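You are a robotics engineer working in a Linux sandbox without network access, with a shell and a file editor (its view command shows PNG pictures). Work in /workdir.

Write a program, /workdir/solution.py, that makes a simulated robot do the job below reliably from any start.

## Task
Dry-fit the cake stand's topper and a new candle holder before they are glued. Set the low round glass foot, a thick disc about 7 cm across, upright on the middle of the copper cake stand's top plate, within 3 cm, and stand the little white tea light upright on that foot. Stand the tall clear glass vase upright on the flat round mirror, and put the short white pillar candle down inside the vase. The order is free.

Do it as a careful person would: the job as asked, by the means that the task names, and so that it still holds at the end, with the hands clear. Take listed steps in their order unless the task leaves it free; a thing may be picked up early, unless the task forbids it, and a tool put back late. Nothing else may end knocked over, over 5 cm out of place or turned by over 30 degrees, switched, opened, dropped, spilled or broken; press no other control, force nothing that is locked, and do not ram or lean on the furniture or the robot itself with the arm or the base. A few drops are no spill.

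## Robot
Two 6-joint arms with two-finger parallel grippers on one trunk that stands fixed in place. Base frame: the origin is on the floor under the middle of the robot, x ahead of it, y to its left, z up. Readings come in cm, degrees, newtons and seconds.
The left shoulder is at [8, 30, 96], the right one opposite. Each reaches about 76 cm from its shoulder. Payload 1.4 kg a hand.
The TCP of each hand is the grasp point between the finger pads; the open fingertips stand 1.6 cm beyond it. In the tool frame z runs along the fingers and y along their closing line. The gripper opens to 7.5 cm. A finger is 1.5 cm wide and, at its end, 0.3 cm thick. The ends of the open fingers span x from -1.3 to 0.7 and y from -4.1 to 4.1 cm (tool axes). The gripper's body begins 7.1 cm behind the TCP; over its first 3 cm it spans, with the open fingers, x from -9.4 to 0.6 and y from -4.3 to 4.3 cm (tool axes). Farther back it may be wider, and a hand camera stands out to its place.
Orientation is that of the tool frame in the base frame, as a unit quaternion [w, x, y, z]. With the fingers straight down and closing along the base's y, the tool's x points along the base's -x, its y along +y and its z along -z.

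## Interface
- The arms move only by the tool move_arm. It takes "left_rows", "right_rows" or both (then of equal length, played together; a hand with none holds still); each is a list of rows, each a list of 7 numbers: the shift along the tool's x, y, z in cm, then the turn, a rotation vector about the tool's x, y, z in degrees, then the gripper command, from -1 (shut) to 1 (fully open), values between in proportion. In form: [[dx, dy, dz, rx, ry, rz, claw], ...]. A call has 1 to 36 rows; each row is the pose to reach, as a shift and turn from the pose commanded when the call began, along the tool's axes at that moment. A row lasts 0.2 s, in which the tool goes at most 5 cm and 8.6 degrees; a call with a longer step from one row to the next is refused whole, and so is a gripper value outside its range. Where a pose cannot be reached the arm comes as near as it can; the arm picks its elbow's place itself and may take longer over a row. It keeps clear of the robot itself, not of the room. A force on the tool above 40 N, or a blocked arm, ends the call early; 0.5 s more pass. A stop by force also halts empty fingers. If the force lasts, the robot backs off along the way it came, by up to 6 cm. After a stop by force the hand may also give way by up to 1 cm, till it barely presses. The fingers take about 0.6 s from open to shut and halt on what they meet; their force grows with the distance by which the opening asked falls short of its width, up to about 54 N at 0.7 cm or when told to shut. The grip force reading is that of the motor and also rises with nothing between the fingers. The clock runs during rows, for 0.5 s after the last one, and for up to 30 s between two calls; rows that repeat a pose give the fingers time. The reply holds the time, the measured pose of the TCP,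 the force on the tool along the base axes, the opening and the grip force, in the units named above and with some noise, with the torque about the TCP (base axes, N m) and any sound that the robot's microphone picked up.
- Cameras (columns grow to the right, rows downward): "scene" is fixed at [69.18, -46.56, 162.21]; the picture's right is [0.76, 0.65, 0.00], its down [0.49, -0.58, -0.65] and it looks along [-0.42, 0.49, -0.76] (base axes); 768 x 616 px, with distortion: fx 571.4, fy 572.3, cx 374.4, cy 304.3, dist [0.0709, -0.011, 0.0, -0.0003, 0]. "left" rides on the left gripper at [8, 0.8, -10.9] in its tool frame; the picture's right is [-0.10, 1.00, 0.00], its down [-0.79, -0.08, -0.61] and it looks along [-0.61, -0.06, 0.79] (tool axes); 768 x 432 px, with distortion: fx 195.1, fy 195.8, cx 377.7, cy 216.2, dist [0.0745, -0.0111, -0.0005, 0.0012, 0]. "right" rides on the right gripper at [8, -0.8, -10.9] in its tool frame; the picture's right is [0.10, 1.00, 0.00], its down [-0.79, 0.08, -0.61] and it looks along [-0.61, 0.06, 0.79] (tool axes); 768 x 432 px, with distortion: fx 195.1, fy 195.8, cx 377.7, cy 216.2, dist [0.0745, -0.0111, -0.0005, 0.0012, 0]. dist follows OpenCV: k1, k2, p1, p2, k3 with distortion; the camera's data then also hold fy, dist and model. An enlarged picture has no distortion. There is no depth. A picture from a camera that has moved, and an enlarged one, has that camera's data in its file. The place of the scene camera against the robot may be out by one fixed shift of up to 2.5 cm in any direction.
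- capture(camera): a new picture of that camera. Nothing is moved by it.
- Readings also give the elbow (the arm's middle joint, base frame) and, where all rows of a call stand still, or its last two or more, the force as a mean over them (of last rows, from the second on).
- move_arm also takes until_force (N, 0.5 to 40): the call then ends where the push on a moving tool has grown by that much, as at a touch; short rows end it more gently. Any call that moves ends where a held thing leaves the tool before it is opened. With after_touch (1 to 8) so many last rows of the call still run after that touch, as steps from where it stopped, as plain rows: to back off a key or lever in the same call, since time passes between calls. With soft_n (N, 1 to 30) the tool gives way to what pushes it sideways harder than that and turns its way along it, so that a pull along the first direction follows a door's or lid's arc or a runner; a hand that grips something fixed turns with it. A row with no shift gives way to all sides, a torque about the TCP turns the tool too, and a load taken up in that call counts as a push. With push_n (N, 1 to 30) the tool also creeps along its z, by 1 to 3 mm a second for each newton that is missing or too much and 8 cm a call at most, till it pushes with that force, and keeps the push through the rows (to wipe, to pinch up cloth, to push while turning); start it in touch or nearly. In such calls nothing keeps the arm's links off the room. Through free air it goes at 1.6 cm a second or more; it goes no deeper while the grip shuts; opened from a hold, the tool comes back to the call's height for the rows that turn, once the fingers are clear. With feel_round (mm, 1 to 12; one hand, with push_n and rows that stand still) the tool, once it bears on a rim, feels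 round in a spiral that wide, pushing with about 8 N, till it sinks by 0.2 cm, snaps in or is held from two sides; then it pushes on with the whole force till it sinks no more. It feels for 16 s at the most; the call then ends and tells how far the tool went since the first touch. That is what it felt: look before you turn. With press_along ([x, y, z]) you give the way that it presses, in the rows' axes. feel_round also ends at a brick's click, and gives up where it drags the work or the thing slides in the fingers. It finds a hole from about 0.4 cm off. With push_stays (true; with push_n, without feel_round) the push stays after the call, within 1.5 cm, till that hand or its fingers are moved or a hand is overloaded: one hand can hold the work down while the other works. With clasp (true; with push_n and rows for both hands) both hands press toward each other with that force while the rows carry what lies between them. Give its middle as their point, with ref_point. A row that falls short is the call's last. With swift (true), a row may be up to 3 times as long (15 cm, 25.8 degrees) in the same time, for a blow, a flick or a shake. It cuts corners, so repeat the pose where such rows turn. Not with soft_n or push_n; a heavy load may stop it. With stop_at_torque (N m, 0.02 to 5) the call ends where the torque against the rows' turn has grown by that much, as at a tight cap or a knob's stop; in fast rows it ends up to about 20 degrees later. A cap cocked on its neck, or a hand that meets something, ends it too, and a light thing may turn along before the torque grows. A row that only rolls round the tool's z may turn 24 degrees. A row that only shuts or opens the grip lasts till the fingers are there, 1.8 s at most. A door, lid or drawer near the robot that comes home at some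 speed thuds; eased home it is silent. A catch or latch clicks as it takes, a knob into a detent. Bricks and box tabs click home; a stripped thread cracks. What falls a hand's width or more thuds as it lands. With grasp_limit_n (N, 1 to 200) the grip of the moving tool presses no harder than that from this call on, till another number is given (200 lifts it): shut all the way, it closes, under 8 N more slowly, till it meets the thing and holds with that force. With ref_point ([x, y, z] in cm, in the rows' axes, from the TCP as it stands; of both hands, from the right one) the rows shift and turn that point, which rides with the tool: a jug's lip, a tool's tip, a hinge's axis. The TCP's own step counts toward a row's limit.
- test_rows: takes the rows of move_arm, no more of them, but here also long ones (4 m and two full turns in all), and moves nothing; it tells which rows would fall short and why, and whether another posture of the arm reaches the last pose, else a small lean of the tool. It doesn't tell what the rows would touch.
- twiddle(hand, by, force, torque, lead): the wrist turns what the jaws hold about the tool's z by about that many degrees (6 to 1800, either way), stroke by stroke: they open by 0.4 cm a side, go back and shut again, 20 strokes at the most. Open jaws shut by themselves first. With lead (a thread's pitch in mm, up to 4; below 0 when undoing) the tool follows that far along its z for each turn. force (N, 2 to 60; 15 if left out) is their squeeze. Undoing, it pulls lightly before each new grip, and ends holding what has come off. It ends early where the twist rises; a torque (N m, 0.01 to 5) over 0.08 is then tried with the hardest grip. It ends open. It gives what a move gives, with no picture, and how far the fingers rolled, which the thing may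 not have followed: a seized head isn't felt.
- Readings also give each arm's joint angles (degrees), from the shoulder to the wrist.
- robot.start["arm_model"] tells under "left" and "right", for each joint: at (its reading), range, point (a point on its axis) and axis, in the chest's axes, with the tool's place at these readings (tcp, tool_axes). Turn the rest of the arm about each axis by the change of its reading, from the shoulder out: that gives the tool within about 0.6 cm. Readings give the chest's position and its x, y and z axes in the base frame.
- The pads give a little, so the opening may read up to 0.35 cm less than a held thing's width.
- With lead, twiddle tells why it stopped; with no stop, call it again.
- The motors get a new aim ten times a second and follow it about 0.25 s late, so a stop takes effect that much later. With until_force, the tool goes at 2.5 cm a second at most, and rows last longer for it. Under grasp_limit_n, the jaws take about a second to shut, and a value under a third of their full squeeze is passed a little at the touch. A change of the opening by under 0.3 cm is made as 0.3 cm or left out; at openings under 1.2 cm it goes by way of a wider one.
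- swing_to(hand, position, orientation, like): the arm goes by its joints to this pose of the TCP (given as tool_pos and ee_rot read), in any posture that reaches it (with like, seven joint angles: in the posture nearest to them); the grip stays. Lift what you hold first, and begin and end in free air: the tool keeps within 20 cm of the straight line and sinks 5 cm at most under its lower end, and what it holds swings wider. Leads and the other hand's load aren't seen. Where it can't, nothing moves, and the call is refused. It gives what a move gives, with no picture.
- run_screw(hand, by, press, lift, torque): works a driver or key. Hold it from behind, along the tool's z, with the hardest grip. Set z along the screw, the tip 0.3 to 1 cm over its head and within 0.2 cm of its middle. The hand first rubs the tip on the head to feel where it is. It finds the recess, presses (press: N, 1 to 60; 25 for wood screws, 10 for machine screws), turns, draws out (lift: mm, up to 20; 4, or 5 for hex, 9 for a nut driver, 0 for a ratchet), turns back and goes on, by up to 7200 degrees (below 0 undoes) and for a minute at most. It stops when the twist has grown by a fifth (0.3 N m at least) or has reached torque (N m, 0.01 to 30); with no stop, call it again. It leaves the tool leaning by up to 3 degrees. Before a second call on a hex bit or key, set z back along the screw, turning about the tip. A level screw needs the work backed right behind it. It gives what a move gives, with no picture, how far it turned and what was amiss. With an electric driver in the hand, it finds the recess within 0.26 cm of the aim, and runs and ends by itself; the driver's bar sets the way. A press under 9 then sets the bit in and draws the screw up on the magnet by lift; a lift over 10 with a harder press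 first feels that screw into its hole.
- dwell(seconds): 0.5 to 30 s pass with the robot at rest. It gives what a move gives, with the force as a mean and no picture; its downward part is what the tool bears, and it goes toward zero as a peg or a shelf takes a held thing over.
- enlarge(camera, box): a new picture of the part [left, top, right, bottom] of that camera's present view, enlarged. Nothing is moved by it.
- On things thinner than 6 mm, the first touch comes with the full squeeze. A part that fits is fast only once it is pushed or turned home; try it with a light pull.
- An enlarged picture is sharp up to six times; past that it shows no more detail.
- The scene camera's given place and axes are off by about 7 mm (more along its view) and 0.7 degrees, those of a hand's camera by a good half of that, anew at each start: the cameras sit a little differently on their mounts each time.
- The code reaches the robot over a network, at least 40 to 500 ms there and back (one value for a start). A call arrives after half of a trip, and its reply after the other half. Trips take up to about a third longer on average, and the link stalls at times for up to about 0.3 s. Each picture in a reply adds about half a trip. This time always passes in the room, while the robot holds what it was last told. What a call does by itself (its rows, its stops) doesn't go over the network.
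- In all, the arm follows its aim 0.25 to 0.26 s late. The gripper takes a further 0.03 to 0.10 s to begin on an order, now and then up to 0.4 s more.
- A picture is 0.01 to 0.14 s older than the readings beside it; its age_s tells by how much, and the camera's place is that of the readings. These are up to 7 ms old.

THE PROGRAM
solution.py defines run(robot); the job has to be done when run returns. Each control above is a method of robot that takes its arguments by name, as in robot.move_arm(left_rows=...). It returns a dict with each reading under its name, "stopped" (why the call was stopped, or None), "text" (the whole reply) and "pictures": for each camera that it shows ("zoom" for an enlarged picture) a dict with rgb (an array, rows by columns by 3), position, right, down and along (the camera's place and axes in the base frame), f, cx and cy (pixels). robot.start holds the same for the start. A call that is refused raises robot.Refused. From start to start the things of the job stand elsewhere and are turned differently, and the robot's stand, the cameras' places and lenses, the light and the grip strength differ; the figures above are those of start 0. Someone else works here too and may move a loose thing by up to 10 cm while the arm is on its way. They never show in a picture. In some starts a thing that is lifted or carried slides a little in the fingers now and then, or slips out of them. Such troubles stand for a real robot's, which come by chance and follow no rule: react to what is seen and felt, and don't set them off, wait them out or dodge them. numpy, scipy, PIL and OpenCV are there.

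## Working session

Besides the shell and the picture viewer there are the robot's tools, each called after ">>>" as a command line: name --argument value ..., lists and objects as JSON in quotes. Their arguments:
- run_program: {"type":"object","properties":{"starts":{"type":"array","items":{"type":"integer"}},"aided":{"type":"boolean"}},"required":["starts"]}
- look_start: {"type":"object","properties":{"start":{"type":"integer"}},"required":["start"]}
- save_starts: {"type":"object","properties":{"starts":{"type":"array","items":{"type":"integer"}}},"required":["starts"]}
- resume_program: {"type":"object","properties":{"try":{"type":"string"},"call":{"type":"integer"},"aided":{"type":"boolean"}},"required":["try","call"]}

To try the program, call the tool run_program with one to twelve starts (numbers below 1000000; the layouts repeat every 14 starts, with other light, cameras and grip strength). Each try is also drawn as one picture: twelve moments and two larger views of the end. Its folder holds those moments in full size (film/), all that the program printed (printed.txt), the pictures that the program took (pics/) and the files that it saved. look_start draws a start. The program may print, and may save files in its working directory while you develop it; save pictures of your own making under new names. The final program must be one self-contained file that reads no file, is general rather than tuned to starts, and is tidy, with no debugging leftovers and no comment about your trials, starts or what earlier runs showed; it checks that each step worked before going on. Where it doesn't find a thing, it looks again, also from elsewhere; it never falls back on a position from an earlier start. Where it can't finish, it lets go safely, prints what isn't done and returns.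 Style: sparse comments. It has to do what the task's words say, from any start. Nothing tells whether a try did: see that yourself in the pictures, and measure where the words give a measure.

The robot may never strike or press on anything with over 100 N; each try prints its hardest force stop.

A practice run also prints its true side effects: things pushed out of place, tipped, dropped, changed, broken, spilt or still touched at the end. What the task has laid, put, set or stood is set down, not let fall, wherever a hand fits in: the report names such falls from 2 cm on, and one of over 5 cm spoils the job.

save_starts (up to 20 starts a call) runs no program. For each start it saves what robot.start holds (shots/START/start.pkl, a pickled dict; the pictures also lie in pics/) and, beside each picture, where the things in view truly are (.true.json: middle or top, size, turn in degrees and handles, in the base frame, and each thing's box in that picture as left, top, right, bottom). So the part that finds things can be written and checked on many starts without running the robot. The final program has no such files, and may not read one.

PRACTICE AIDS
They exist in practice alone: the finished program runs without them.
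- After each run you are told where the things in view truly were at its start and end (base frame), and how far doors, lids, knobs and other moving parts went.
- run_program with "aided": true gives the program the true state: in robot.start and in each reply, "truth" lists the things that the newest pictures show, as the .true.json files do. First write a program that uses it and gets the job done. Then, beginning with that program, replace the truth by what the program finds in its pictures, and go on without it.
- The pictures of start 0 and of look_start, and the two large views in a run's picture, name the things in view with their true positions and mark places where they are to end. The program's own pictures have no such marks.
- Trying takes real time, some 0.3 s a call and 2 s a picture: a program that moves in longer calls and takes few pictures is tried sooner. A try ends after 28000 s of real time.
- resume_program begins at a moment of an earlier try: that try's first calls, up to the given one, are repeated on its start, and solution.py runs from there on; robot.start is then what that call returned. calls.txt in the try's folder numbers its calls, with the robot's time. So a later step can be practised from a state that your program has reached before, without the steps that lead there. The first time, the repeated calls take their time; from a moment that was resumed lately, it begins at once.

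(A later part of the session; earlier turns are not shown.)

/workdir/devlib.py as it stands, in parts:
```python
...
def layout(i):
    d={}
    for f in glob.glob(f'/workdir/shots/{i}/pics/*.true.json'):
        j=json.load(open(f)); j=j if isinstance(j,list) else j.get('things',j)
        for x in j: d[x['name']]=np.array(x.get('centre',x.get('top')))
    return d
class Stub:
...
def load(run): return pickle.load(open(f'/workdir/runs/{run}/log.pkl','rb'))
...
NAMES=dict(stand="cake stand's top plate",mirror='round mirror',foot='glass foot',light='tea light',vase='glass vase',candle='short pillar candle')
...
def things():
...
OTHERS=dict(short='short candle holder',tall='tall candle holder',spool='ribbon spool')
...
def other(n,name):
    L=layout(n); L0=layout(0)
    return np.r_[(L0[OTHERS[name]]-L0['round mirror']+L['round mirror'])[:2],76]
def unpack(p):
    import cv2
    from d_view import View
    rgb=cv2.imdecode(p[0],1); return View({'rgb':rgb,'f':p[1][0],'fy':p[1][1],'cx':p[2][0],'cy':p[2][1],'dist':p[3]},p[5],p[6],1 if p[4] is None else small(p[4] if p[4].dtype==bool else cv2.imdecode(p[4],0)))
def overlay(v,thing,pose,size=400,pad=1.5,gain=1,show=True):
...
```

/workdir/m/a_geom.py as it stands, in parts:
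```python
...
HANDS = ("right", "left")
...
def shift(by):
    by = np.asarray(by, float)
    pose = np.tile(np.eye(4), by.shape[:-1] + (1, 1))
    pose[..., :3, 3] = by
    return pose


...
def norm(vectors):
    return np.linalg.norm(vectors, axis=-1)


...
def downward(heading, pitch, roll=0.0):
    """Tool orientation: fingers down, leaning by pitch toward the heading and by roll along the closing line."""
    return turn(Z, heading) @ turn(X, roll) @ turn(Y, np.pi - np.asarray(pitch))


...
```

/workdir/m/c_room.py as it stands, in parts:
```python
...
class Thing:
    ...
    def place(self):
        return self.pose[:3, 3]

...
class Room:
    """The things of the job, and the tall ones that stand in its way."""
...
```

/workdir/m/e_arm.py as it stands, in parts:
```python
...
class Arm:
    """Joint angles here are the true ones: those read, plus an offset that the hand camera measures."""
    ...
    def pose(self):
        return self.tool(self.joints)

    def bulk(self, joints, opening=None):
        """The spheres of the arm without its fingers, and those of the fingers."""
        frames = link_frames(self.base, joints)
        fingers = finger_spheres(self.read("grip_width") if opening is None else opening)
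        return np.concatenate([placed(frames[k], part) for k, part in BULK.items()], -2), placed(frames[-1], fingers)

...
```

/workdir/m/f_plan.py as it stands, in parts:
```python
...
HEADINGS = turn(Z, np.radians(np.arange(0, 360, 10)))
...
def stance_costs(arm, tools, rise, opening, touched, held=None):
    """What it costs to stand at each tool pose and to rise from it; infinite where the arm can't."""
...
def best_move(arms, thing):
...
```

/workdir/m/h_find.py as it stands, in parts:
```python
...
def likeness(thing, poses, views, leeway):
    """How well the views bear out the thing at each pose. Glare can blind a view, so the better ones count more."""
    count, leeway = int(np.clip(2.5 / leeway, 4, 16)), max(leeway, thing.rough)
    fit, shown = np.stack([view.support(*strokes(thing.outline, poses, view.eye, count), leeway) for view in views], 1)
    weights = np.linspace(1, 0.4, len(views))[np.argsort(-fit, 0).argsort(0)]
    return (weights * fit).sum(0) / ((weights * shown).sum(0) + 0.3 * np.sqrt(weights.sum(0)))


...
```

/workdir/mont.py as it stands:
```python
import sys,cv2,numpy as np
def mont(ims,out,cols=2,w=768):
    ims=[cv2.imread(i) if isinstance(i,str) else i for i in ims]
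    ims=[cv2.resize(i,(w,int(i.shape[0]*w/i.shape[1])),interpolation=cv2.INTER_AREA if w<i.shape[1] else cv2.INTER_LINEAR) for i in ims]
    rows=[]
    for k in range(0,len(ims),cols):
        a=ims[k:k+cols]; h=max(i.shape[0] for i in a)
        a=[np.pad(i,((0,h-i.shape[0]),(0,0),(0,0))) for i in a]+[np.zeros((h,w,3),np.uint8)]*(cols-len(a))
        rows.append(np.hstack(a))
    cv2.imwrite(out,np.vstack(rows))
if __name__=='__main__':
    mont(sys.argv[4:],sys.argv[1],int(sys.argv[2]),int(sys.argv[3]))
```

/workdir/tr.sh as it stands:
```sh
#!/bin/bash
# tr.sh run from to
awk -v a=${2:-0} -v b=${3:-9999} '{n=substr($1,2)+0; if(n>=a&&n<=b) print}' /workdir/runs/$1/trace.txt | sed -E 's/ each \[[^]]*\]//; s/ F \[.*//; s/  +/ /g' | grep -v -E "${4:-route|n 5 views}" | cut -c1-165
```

View /workdir/v/a.png

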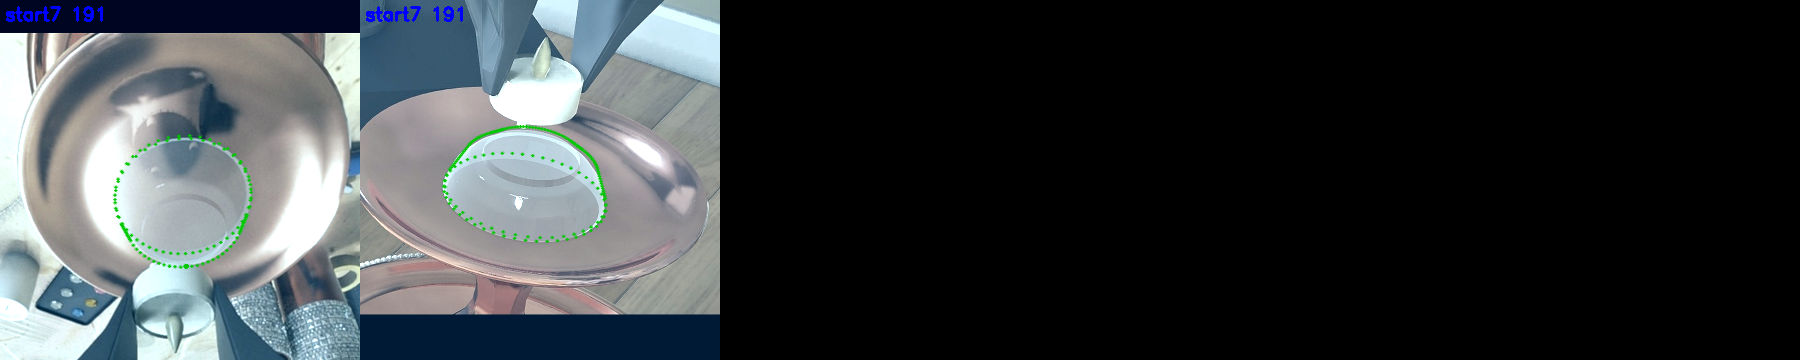

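```bash
cd /workdir && cat > t5.py <<'E'
from devlib import *
from i_eyes import *
from mont import mont
import glob
room=Room(); by={t.name:t for t in room.things}; ims=[]
for run in sorted(glob.glob('runs/02[34]*')):
  log,notes=load(run[5:])
  for i,t,k in notes:
    if t=='hold' and k['thing']==sys.argv[1]:
        vs=[unpack(v) for v in k['views']]; th=by[k['thing']]
        B,A=k['tool']@k['before'],k['tool']@k['after']
        print(run,i,'moved',(A-B)[:3,3],'before z %.2f after %.2f true %.2f'%(B[2,3],A[2,3],k['truth'][0][2]),'tilt',k['truth'][1],[np.array([likeness(th,P[None],[v],.15)[0] for v in vs]) for P in (B,A)])
        if run[5:] in sys.argv[2:]:
          for P in (B,A):
            for v in vs: ims.append(overlay(v,th,P,400,1.5,1.2))
if ims: mont(ims,'v/a.png',4,400)
E
python3 t5.py 'tea light' 024_start7 024_start5
```

```text
runs/023_start0 145 moved [-0.11 -0.07  0.19] before z 102.70 after 102.90 true 103.00 tilt 1 [array([0.15, 0.23]), array([0.37, 0.3 ])]
runs/023_start1 145 moved [-0.09  0.    0.13] before z 103.49 after 103.62 true 103.60 tilt 1 [array([0.29, 0.08]), array([0.37, 0.11])]
runs/023_start3 144 moved [-0.31  0.09  0.23] before z 102.27 after 102.50 true 102.70 tilt 1 [array([0.23, 0.11]), array([0.24, 0.21])]
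runs/023_start4 198 moved [ 0.26 -0.05  0.13] before z 102.98 after 103.11 true 103.50 tilt 0 [array([ 0.03, -0.04]), array([0.52, 0.02])]
runs/024_start10 145 moved [-0.03 -0.    0.04] before z 102.76 after 102.80 true 102.80 tilt 1 [array([0.36, 0.16]), array([0.39, 0.15])]
runs/024_start12 144 moved [ 0.02 -0.04  0.15] before z 103.02 after 103.17 true 103.30 tilt 0 [array([0.17, 0.22]), array([0.36, 0.27])]
runs/024_start13 150 moved [ 0.19 -0.08 -0.01] before z 103.50 after 103.49 true 103.50 tilt 1 [array([0.18, 0.15]), array([0.28, 0.18])]
runs/024_start5 147 moved [ 0.1  -0.11 -0.23] before z 103.16 after 102.94 true 103.30 tilt 1 [array([0.26, 0.07]), array([ 0.36, -0.07])]
runs/024_start6 223 moved [-0.17  0.11  0.  ] before z 102.69 after 102.69 true 102.80 tilt 1 [array([0.19, 0.27]), array([0.25, 0.32])]
runs/024_start7 191 moved [ 0.1  -0.11 -1.48] before z 102.77 after 101.29 true 102.80 tilt 1 [array([0.26, 0.1 ]), array([0.15, 0.29])]
```

View /workdir/v/a.png

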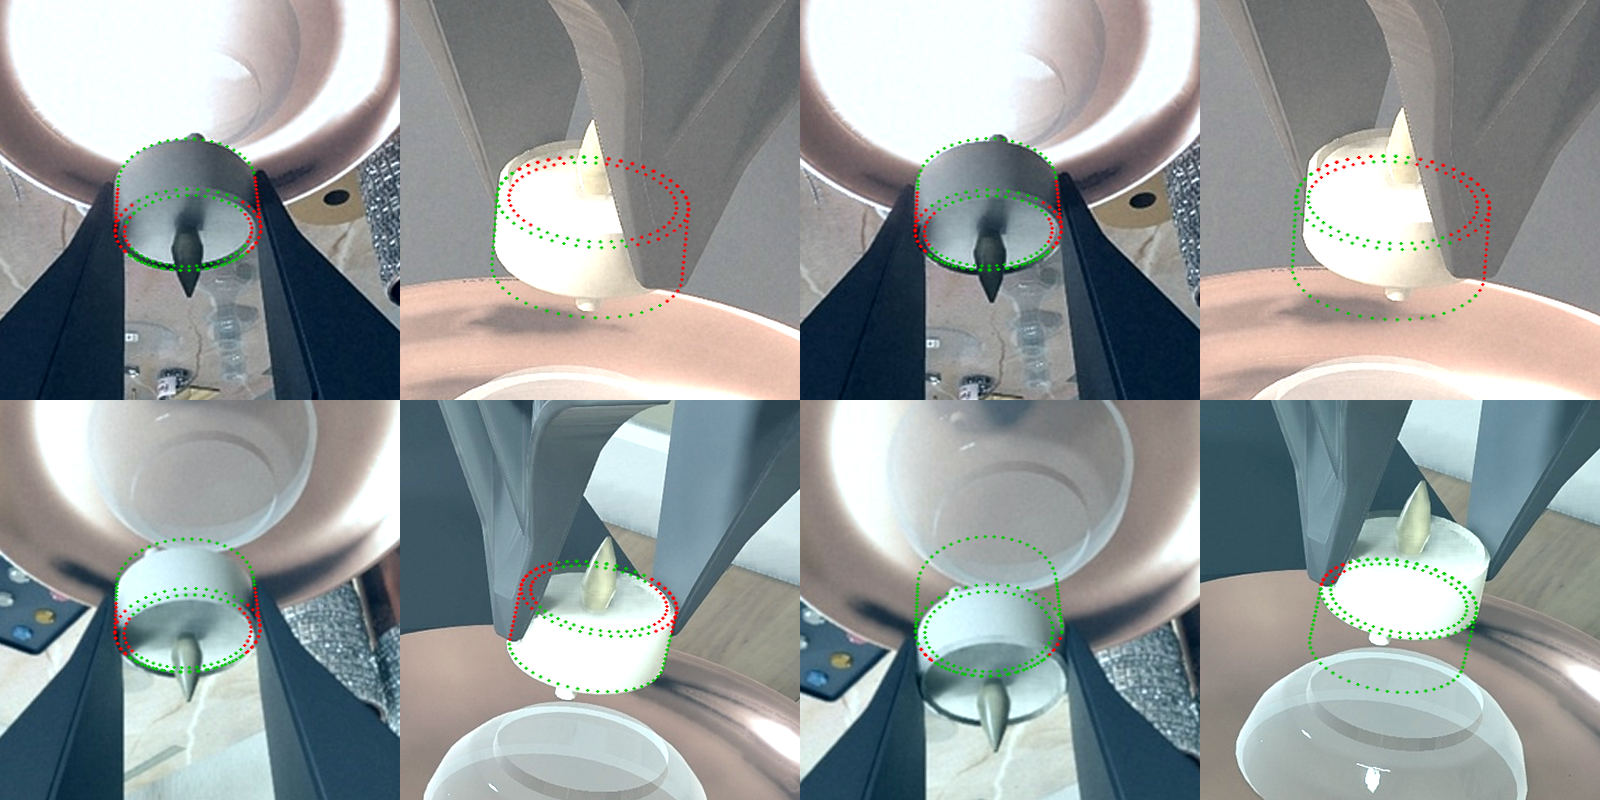

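```bash
cd /workdir && ./tr.sh 024_start8 80 9999 'route|n 5 views|glide|settle|tie|aim|fingers' | tail -60; echo; ./tr.sh 024_start6 80 9999 'route|n 5 views|glide|settle|tie|aim|fingers|sight' | tail -30
```

```text
[80] sight cake stand n 75 views 9 fit 0.24 [41.63 17.13 76. ] true [41.9 16.8 76. ] None
[80] sight candle holder n 75 views 9 fit 0.40 [67.51 25.03 76. ] true None None
[80] sight candle holder n 75 views 9 fit 0.35 [67.98 34.03 76. ] true None None
[80] sight ribbon spool n 75 views 9 fit 0.36 [73.64 18.36 76. ] true None None
[80] sight cake stand n 75 views 9 fit 0.24 [41.63 17.13 76. ] true [41.9 16.8 76. ] None
[80] sight mirror n 75 views 9 fit 0.75 [45.93 -9.99 76. ] true [ 46. -10.6 76. ] None
[80] sight vase n 75 views 9 fit 0.36 [ 62.64 -25.35 76. ] true [ 62.6 -26.2 76. ] 0
[80] sight pillar candle n 75 views 9 fit 0.49 [61.97 -0.74 76. ] true [62.2 -1.4 76. ] 0
[80] sight glass foot n 75 views 9 fit 0.36 [59.44 12.77 76. ] true [59.9 12.1 75.98] 0
[80] sight tea light n 75 views 9 fit 0.38 [32.38 -6.25 76. ] true [32.4 -6.6 76. ] 0
[80] MOVE glass foot left cost 10.4 pitch 25 head -70
[91] sight glass foot n 16 views 2 fit 0.07 [57.6 10.38 76. ] true [60.1 19.4 75.98] 0
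[102] sight glass foot n 15 views 2 fit 0.06 [57.83 12.12 76. ] true [60.1 19.4 75.98] 0
[102] sight glass foot n 32 views 2 fit 0.37 [59.76 19.96 76. ] true [60.1 19.4 75.98] 0
[102] sight vase n 15 views 2 fit 0.33 [ 62.65 -25.34 76. ] true [ 62.6 -26.2 76. ] 0
[102] sight pillar candle n 15 views 2 fit 0.54 [62.05 -0.83 76. ] true [62.2 -1.4 76. ] 0
[102] MOVE vase right cost 1.4 pitch 35 head -0
[110] sight vase n 16 views 2 fit 0.34 [ 62.67 -25.34 76. ] true [ 62.6 -26.2 76. ] 0
[117] sight pillar candle n 15 views 2 fit 0.51 [62.05 -0.84 76. ] true [62.2 -1.4 76. ] 0
[128] hold vase [-0.76 -0.07 0.38] [0.3 0.25] at [ 45.19 -10.16 79.72] tilt 1.9 true [ 45.4 -11. 79.7] 2 w 0.7
[128] sight mirror n 16 views 2 fit 0.78 [ 45.96 -10.06 76. ] true [ 46. -10.6 76. ] None
[135] sight pillar candle n 15 views 2 fit 0.56 [62.03 -0.8 76. ] true [62.2 -1.4 76. ] 0
[141] LETGO vase off [-0.1 -0.1 -0. ] tilt 0
[145] sight vase n 16 views 2 fit 0.28 [ 45.83 -10.12 76.3 ] true [ 45.9 -10.7 76.3] 0
[145] MOVE pillar candle left cost 2.5 pitch 45 head -10
[154] sight pillar candle n 16 views 2 fit 0.49 [61.93 -0.62 76. ] true [62.2 -1.4 76. ] 0
[170] hold pillar candle [-0.12 0.07 -0.3 ] [0.49 0.44] at [45.9 -9.7 96.81] tilt 2.4 true [ 46. -10.4 97. ] 3 w 5.39
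[170] sight vase n 16 views 2 fit 0.25 [ 45.78 -10.07 76.3 ] true [ 45.9 -10.7 76.3] 0
[176] LETGO pillar candle off [0.2 0.3 8.8] tilt 0
[180] sight pillar candle n 16 views 2 fit 0.33 [46.11 -9.34 77.2 ] true [ 46.4 -10.1 77.2] 0
[180] MOVE none glass foot

[96] TROUBLE the left arm was stopped | stopped in row 1 (left hand): the held thing left the tool; the commanded pose is now the measured one 145.5 ('glass foot', [
[157] MOVE glass foot left cost 9.5 pitch -10 head -100
[184] hold glass foot [ 0.11 0.08 -0.96] [0.42 0.36] at [ 37.94 20.41 101.04] tilt 1.8 true [ 38.1 20.1 101.38] 8 w 6.78
[197] LETGO glass foot off [0.1 0. 0.38] tilt 5
[201] MOVE tea light left cost 0.0 pitch 15 head -50
[223] hold tea light [-0.17 0.11 0. ] [0.25 0.32] at [ 38.32 20.39 102.69] tilt 2.4 true [ 38.3 19.9 102.8] 1 w 3.62
[235] LETGO tea light off [ 0. -0.4 0.07] tilt 3
[239] MOVE vase right cost 0.0 pitch 20 head 10
[268] hold vase [ 0.41 -0.77 0.42] [0.23 0.33] at [43.36 -7.46 79.66] tilt 3.6 true [42.6 -7.5 79.6] 4 w 0.58
[282] LETGO vase off [ 0. 0. -0.] tilt 0
[286] MOVE pillar candle left cost 1.4 pitch 40 head 20
[307] hold pillar candle [ 0.53 -0.39 -0.82] [0.38 0.55] at [42.93 -6.59 96.32] tilt 1.7 true [42.6 -7.1 96.5] 1 w 5.36
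[314] LETGO pillar candle off [-0.4 0.1 8.9] tilt 2
```

View /workdir/runs/024_start8/film.png

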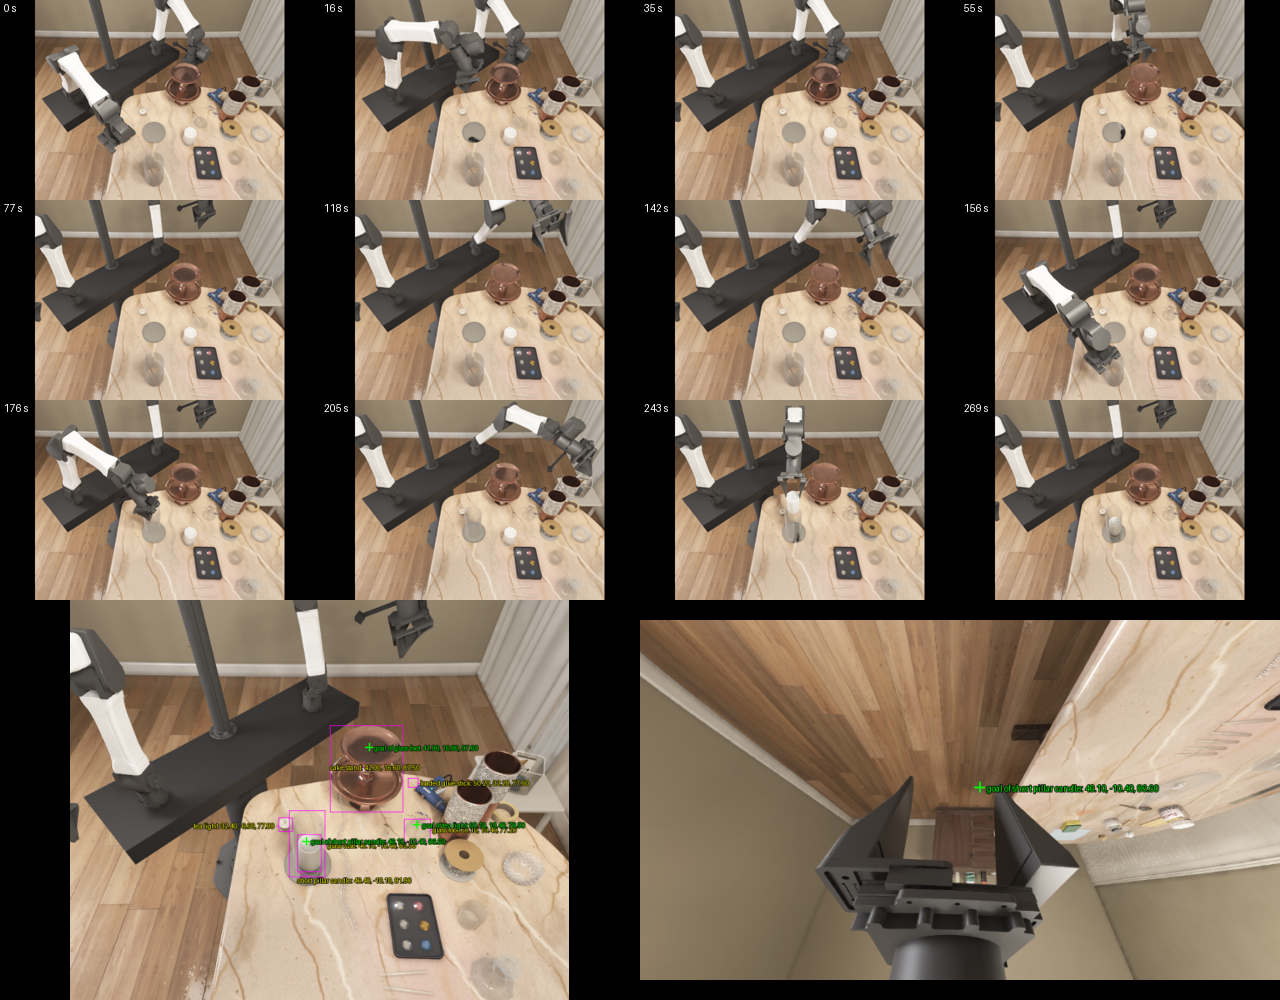

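```bash
cd /workdir && cat t.py | head -40; cat > t6.py <<'E'
from devlib import *
from j_job import *
import time
def setup(n):
    room=Room(); L=layout(n); rob=Stub(n)
    for k,v in NAMES.items(): t=getattr(room,k); t.pose=shift([*L[v][:2],76]); t.missing=False
    for t,k in zip(room.things[:3],OTHERS): t.pose=shift(other(n,k)); t.missing=False
    return room,[Arm(rob,h,room) for h in HANDS]
def free(room,t,p): return all(norm(p-o.place)>t.radius+o.bulk[0][0]+0.3 for o in room.things if o is not t)
if __name__=='__main__':
  for n in map(int,sys.argv[2:]):
    room,arms=setup(n); t=getattr(room,sys.argv[1]); p0=t.place.copy()
    if t is room.foot: room.vase.pose=shift(room.mirror.top); room.candle.pose=shift(room.vase.top)
    if t is room.light: room.foot.pose=shift(room.stand.top)
    if t is room.candle: room.vase.pose=shift(room.mirror.top)
    print(n,p0,'stand',room.stand.place-p0,'short',room.things[0].place-p0)
    for dx in np.arange(10,-11,-2.5):
        s=''
        for dy in np.arange(10,-11,-2.5):
            p=p0+[dx,dy,0]
            if np.hypot(dx,dy)>10.1: s+='    '
            elif not free(room,t,p): s+='   #'
            else:
                t.pose=shift(p); m=best_move(arms,t); s+='   X' if m.cost==np.inf else '%3.0f%s'%(m.cost,m.arm.hand[0])
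        print(s)
E
time python3 t6.py foot 8 0 6 11
```

```text
from devlib import *
from i_eyes import *
import time
for i in map(int,sys.argv[1:]):
    room=Room(); L=layout(i)
    for k,n in NAMES.items(): getattr(room,k).pose=shift([*L[n][:2],76])
    for t,k in zip(room.things,OTHERS): t.pose=shift(other(i,k))
    arms=[Arm(Stub(i),h,room) for h in HANDS]; txt=''; t0=time.time()
    if i%5==0: print([(round(a.gaps(a.solve(a.outlook(*o))).min(),1),round(np.degrees(a.slack(a.solve(a.outlook(*o)))))) for a in arms for o in OUTLOOKS[a.hand]])
    while room.undone():
        m=next_move(arms,room); su=room.goals[m.thing]
        if m.arm:
            z=m.grasp[:3,2]; c,g=best_release(m.arm,m.thing,su,m.grasp); hd=lambda g: np.degrees(np.arctan2(-g[0,1],g[1,1]))
            txt+=f' | {m.thing.name[-5:]} {m.arm.hand[0]} {m.cost:4.1f}({c:.1f}) p{np.degrees(np.arcsin(m.grasp[2,0])*-1):.0f} h{hd(m.grasp):.0f}>{hd(g):.0f}'
            if m.thing is room.foot:
                q=m.arm.solve(shift(np.linspace(0,4.5,3)[:,None]*Z)@m.thing.pose@m.grasp); S=np.concatenate(m.arm.bulk(q,7.5),1); best=[]
                for t in room.things:
                    if t is not m.thing:
                        for r,b,tp in t.bulk:
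                            gp=cylinder_gap(S,*t.place[:2],r,t.place[2]+b,t.place[2]+tp).min(0); best.append((round(gp.min(),1),t.name[-5:],tp,gp.argmin()))
                txt+=str([tuple(map(str,b)) for b in sorted(best)[:2]]).replace("'",'')
        else: txt+=f' | {m.thing.name} NONE'
        m.thing.pose=shift(su.place+su.seat*Z)
    print(i,txt,flush=True)
8 [59.9 12.1 76. ] stand [-18.    4.7   0. ] short [ 8.2 12.3  0. ]
                   #                
           #   #   X   X   X        
       #   #   X   X   X   X   X    
       #   X   X   X   X 12r 11r    
   X   X   X  9l 11l 11r 11r 11r 11l
       X   X   X   X 13r  8l  8l    
       X   X   X   X   X   X  7l    
           X   X   X   X   X        
                   X                
0 [56.1 13.5 76. ] stand [-17.8   6.8   0. ] short [ 8.4 14.4  0. ]
                 14l                
           # 11l  8l  7l  7l        
       #  9l  7l  5l  5l  5l  5l    
      9l  5l  3l  3l  3l  3l  2l    
 18l  7l  5l  4l  3l  2l  2l  1l  1l
       X   X   X  9l  5l  1l  0l    
       X   X   X   X 12l  7l  1l    
           X   X   X   X 15r        
                   X                
6 [50.3  9.1 76. ] stand [-11.8  11.3   0. ] short [14.2 18.8  0. ]
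                  4l                
          3l  3l  2l  2l  1l        
      7l  6l  3l  1l  1l  1l  1l    
       X   X 10l  3l  0l  0l  1l    
   X   X   X 15l 12l  4l  0l  3l   #
       X   X   X 14r 10l  3l   #    
       #   X   X 15r 14r  6l   #    
           #   X 14r   X 11l        
                   X                
11 [52.1  9.7 76. ] stand [-17.3   7.1   0. ] short [ 8.9 14.7  0. ]
                  7l                
           #  7l  5l  5l  5r        
       #  5l  4l  2l  2l  2l  3l    
      7l  4l  1l  1l  1l  1l  2l    
 14l  9l  7l  4l  2l  1l  1l  1l  1l
       X   X   X 10l  5l  2l  0l    
       X   X   X   X 11r  6r  1l    
           X   X   X 12r  6r        
                   X                
real	0m5.141s
user	0m5.274s
sys	0m0.050s
```

```bash
cd /workdir && cat > t7.py <<'E'
from t6 import *
def pick(arms,t,on_tool,on_thing,opening,rise,rolls,pitches):
    best=(np.inf,)
    for arm in arms:
        for roll in rolls:
            G=np.array([shift(on_thing)@downward(0,np.radians(p),np.radians(roll))@shift(np.negative(on_tool)) for p in pitches])
            tools=(t.pose@HEADINGS[:,None]@G).reshape(-1,4,4)
            c=stance_costs(arm,tools,rise,opening,[t,arm.room.mirror])
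            k=c.argmin()
            if c[k]<best[0]: best=(c[k],arm.hand[0],roll,pitches[k%len(pitches)])
    return best
P=list(range(-30,61,10))
OPT=[((0.3,0,1.6),(0,0,.1),7.5,4.5,[0],P),((0.3,0,1.6),(0,0,1.7),5.5,3,[0],P),((0.3,0,1.6),(0,0,1.7),5.5,3,[-10,0,10],P),((0,0,1.6),(0,0,2.45),0,3,[-30,-15,0,15,30],P)]
for n in map(int,sys.argv[1:]):
    room,arms=setup(n); t=room.foot; p0=t.place.copy()
    room.vase.pose=shift(room.mirror.top); room.candle.pose=shift(room.vase.top)
    print(n,p0,'stand',room.stand.place-p0,'short',room.things[0].place-p0)
    for dx in np.arange(10,-11,-2.5):
        s=['']*len(OPT)
        for dy in np.arange(10,-11,-2.5):
            p=p0+[dx,dy,0]
            for k,o in enumerate(OPT):
                if np.hypot(dx,dy)>10.1: s[k]+='   '
                elif not free(room,t,p): s[k]+='  #'
                else:
                    t.pose=shift(p); m=pick(arms,t,*o); s[k]+='  X' if m[0]==np.inf else '%2.0f%s'%(m[0],m[1])
        print(' | '.join(s))
E
time python3 t7.py 8 0 6 7 9
```

```text
8 [59.9 12.1 76. ] stand [-18.    4.7   0. ] short [ 8.2 12.3  0. ]
              #             |               #             |               #             |               #            
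        #  #  X  X  X       |         #  #  X  X  X       |         #  #  X  X  X       |         #  #10l  X 7r      
     #  #  X  X  X  X  X    |      #  #  X11l  X 8r 6r    |      #  # 9l 8l  X 7r 6r    |      #  # 8l 6r 5r 2r 3r   
     #  X  X  X  X  X  X    |      #  X 8l  X 6r 6r 6r    |      # 9l 6l 6l 6r 6r 2r    |      # 4l 4l 4l 4r 3r 0r   
  X  X  X  X10l13l 3r 2r 2r |  9l12l 9l 8l 4l 6l 1r 0r 0r |  7l 6l 7l 7l 4l 5l 0r 0r 0r |  5l 8l 8l 7l 4r 4l 0r 0r 0r
     X  X  X  X  X 7r 5r    |      X  X  X 8r 7r 5l 2r    |      X  X  X 7r 5r 2r 1r    |     8l  X10r 3r 2r 2r 0r   
     X  X  X  X  X  X 7l    |      X  X  X  X10r 7r 4r    |      X  X  X11r10r 7r 2r    |    12l  X  X 6r 3r 1r 1r   
        X  X  X  X  X       |         X  X  X  X 8r       |         X  X  X  X 8r       |         X  X10r 6r 1r      
              X             |               X             |               X             |               X            
0 [56.1 13.5 76. ] stand [-17.8   6.8   0. ] short [ 8.4 14.4  0. ]
            11l             |              6l             |              5l             |              3l            
        #10l 7l 7l 6l       |         # 4l 3l 3l 3l       |         # 4l 3l 2l 2l       |         # 3l 2l 2l 1l      
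     # 7l 8l 4l 4l 4l 3l    |      # 3l 3l 2l 2l 1l 1l    |      # 3l 1l 2l 1l 1l 1l    |      # 2l 1l 1l 1l 1r 0r   
    8l 4l 4l 3l 2l 2l 1l    |     3l 3l 1l 1l 1l 0l 0r    |     3l 1l 1l 1l 1l 0r 0r    |     1l 1l 1l 1l 1r 0r 0r   
11l 6l 5l 5l 3l 2l 2l 1l 0l |  8l 4l 3l 3l 1l 1l 0r 0r 0l |  6l 3l 3l 2l 1l 1l 0r 0r 0l |  3l 4l 2l 2l 1r 0r 0r 0r 0l
     X  X11l 8l 4l 2l 0l    |     9l 9l 7l 5l 2l 1l 0l    |     9l 9l 7r 4l 1l 1l 0l    |     7l 7l 3r 1r 1l 0r 0l   
     X  X  X  X 6l 3l 1l    |      X  X  X 8l 3l 1l 1l    |      X  X  X 7r 3l 1l 1l    |      X 9r 4r 2r 1r 0l 0l   
        X  X  X10l 7r       |         X  X  X 7r 4r       |         X  X  X 7r 3r       |         X 9r 5r 2r 1l      
              X             |               X             |               X             |              7r            
6 [50.3  9.1 76. ] stand [-11.8  11.3   0. ] short [14.2 18.8  0. ]
             3l             |              1l             |              1l             |              1r            
       3l 2l 2l 1l 0l       |        1l 1l 0l 0r 0l       |        1l 1l 0r 0r 0l       |        1l 0r 0l 0r 0l      
    7l 7l 3l 1l 1l 1l 0l    |     3l 3l 1l 0l 0r 0l 0l    |     3l 3l 1l 0l 0r 0l 0l    |     3l 2l 1r 0l 0r 0l 0l   
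     X 9l 8l 3l 1l 0l 0l    |     9l 6l 4l 2l 0l 0l 0l    |     8r 6l 2l 1r 0l 0l 0l    |     5r 3r 1r 1r 0l 0l 0l   
  X  X  X 9l 6l 3l 1l 3l  # |   X  X  X 7l 3l 1l 0l 3l  # |   X  X11r 7l 3r 0r 0l 0l  # |   X 9r 5r 1r 1l 0r 0l 0l  #
     X  X  X10l 5r 2l  #    |      X  X11l 7r 3r 0l  #    |      X  X 9r 3r 1l 0l  #    |     8r 7r 3r 2r 0r 0l  #   
     #  X  X 9r 5r 4l  #    |      #  X  X 9r 5r 1l  #    |      #  X 9r 7r 2l 1l  #    |      #11r 4r 2r 1r 1l  #   
        #  X  X11r 9l       |         #  X 9r 8r 4l       |         #  X 9r 5l 4l       |         # 7r 2r 2r 3l      
              X             |               X             |             10r             |              5r            
7 [63.4 19.2 76. ] stand [-18.    8.2   0. ] short [ 8.2 15.8  0. ]
              X             |               X             |               X             |               X            
        #  X  X  X  X       |         #  X  X  X11l       |         #  X  X  X 9l       |         #  X  X 7l 5l      
     X  X  X  X  X  X11l    |      X  X  X14l 7l 7l 6l    |      X  X  X10l 7l 6l 5l    |    11l11l10l 6l 4l 2l 2l   
     X  X  X  X 7l 4l 2l    |      X  X 9l 6l 3l 2l 2l    |    11l10l 8l 6l 3l 1l 0l    |     6l 7l 6l 3l 1l 2l 1l   
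  X  X  X11l 4l 5l 3l 2l 2l | 12l10l 7l 5l 3l 2l 1l 0l 1l |  9l10l 7l 5l 3l 1l 0l 0l 1l | 10l10l 7l 4l 2l 1l 0l 0l 1l
     X  X  X10l 6l 2l 1l    |      X  X 9l 5l 2l 1l 1l    |      X  X 8l 4l 1l 0l 1l    |      X11l 6l 2l 1l 1l 1l   
     X  X  X  X10l 4l 0l    |      X  X  X12l 6l 2l 0l    |      X  X  X 8l 4l 1l 0l    |      X  X 7l 5l 2l 1l 0l   
        X  X  X11l10l       |         X  X  X 8l 7l       |         X  X  X 8l 3l       |         X  X 7l 4l 1l      
              X             |               X             |               X             |             11l            
9 [53.5 11.9 76. ] stand [-18.1   5.1   0. ] short [ 7.5 12.5  0. ]
              #             |               #             |               #             |               #            
        #  #  # 7l 4l       |         #  #  # 2l 2l       |         #  #  # 2l 1l       |         #  #  # 0r 0r      
     #  # 4l 5l 2l 2r 2r    |      #  # 3l 2l 1l 0r 0r    |      #  # 3l 1l 0r 0r 0r    |      #  # 1l 1r 0r 0r 0r   
     # 5l 4l 2r 2r 2r 1r    |      # 3l 2l 0r 0r 0r 0r    |      # 3l 1l 0r 0r 0r 0r    |      # 1l 1l 0r 0r 0r 0r   
  #11l 8l 3l 2r 1l 0r 0r 0r |   # 8l 6l 1l 0r 0r 0r 0r 0r |   # 4l 3l 1l 0r 0r 0r 0r 0r |   # 4l 2l 0r 0r 0r 0r 0r 0r
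     X11l10l 7l 6l 2l 1l    |     6l 4l 5l 4l 2r 1r 0r    |     6l 4l 4l 2r 2r 1r 0r    |     4l 5l 1r 0r 0r 0r 0r   
     X  X  X  X12l 4r 2r    |      X  X  X 9l 6l 2r 1r    |      X 9l 8l 7r 4r 1r 0r    |      X 7r 4r 2r 0r 0r 0r   
        X  X12r 6r 4r       |         X  X12r 6r 2r       |         X  X12r 6r 2r       |         X 6r 5r 2r 0r      
              X             |               X             |               X             |              7r            
real	0m22.718s
user	0m22.743s
sys	0m0.084s
```

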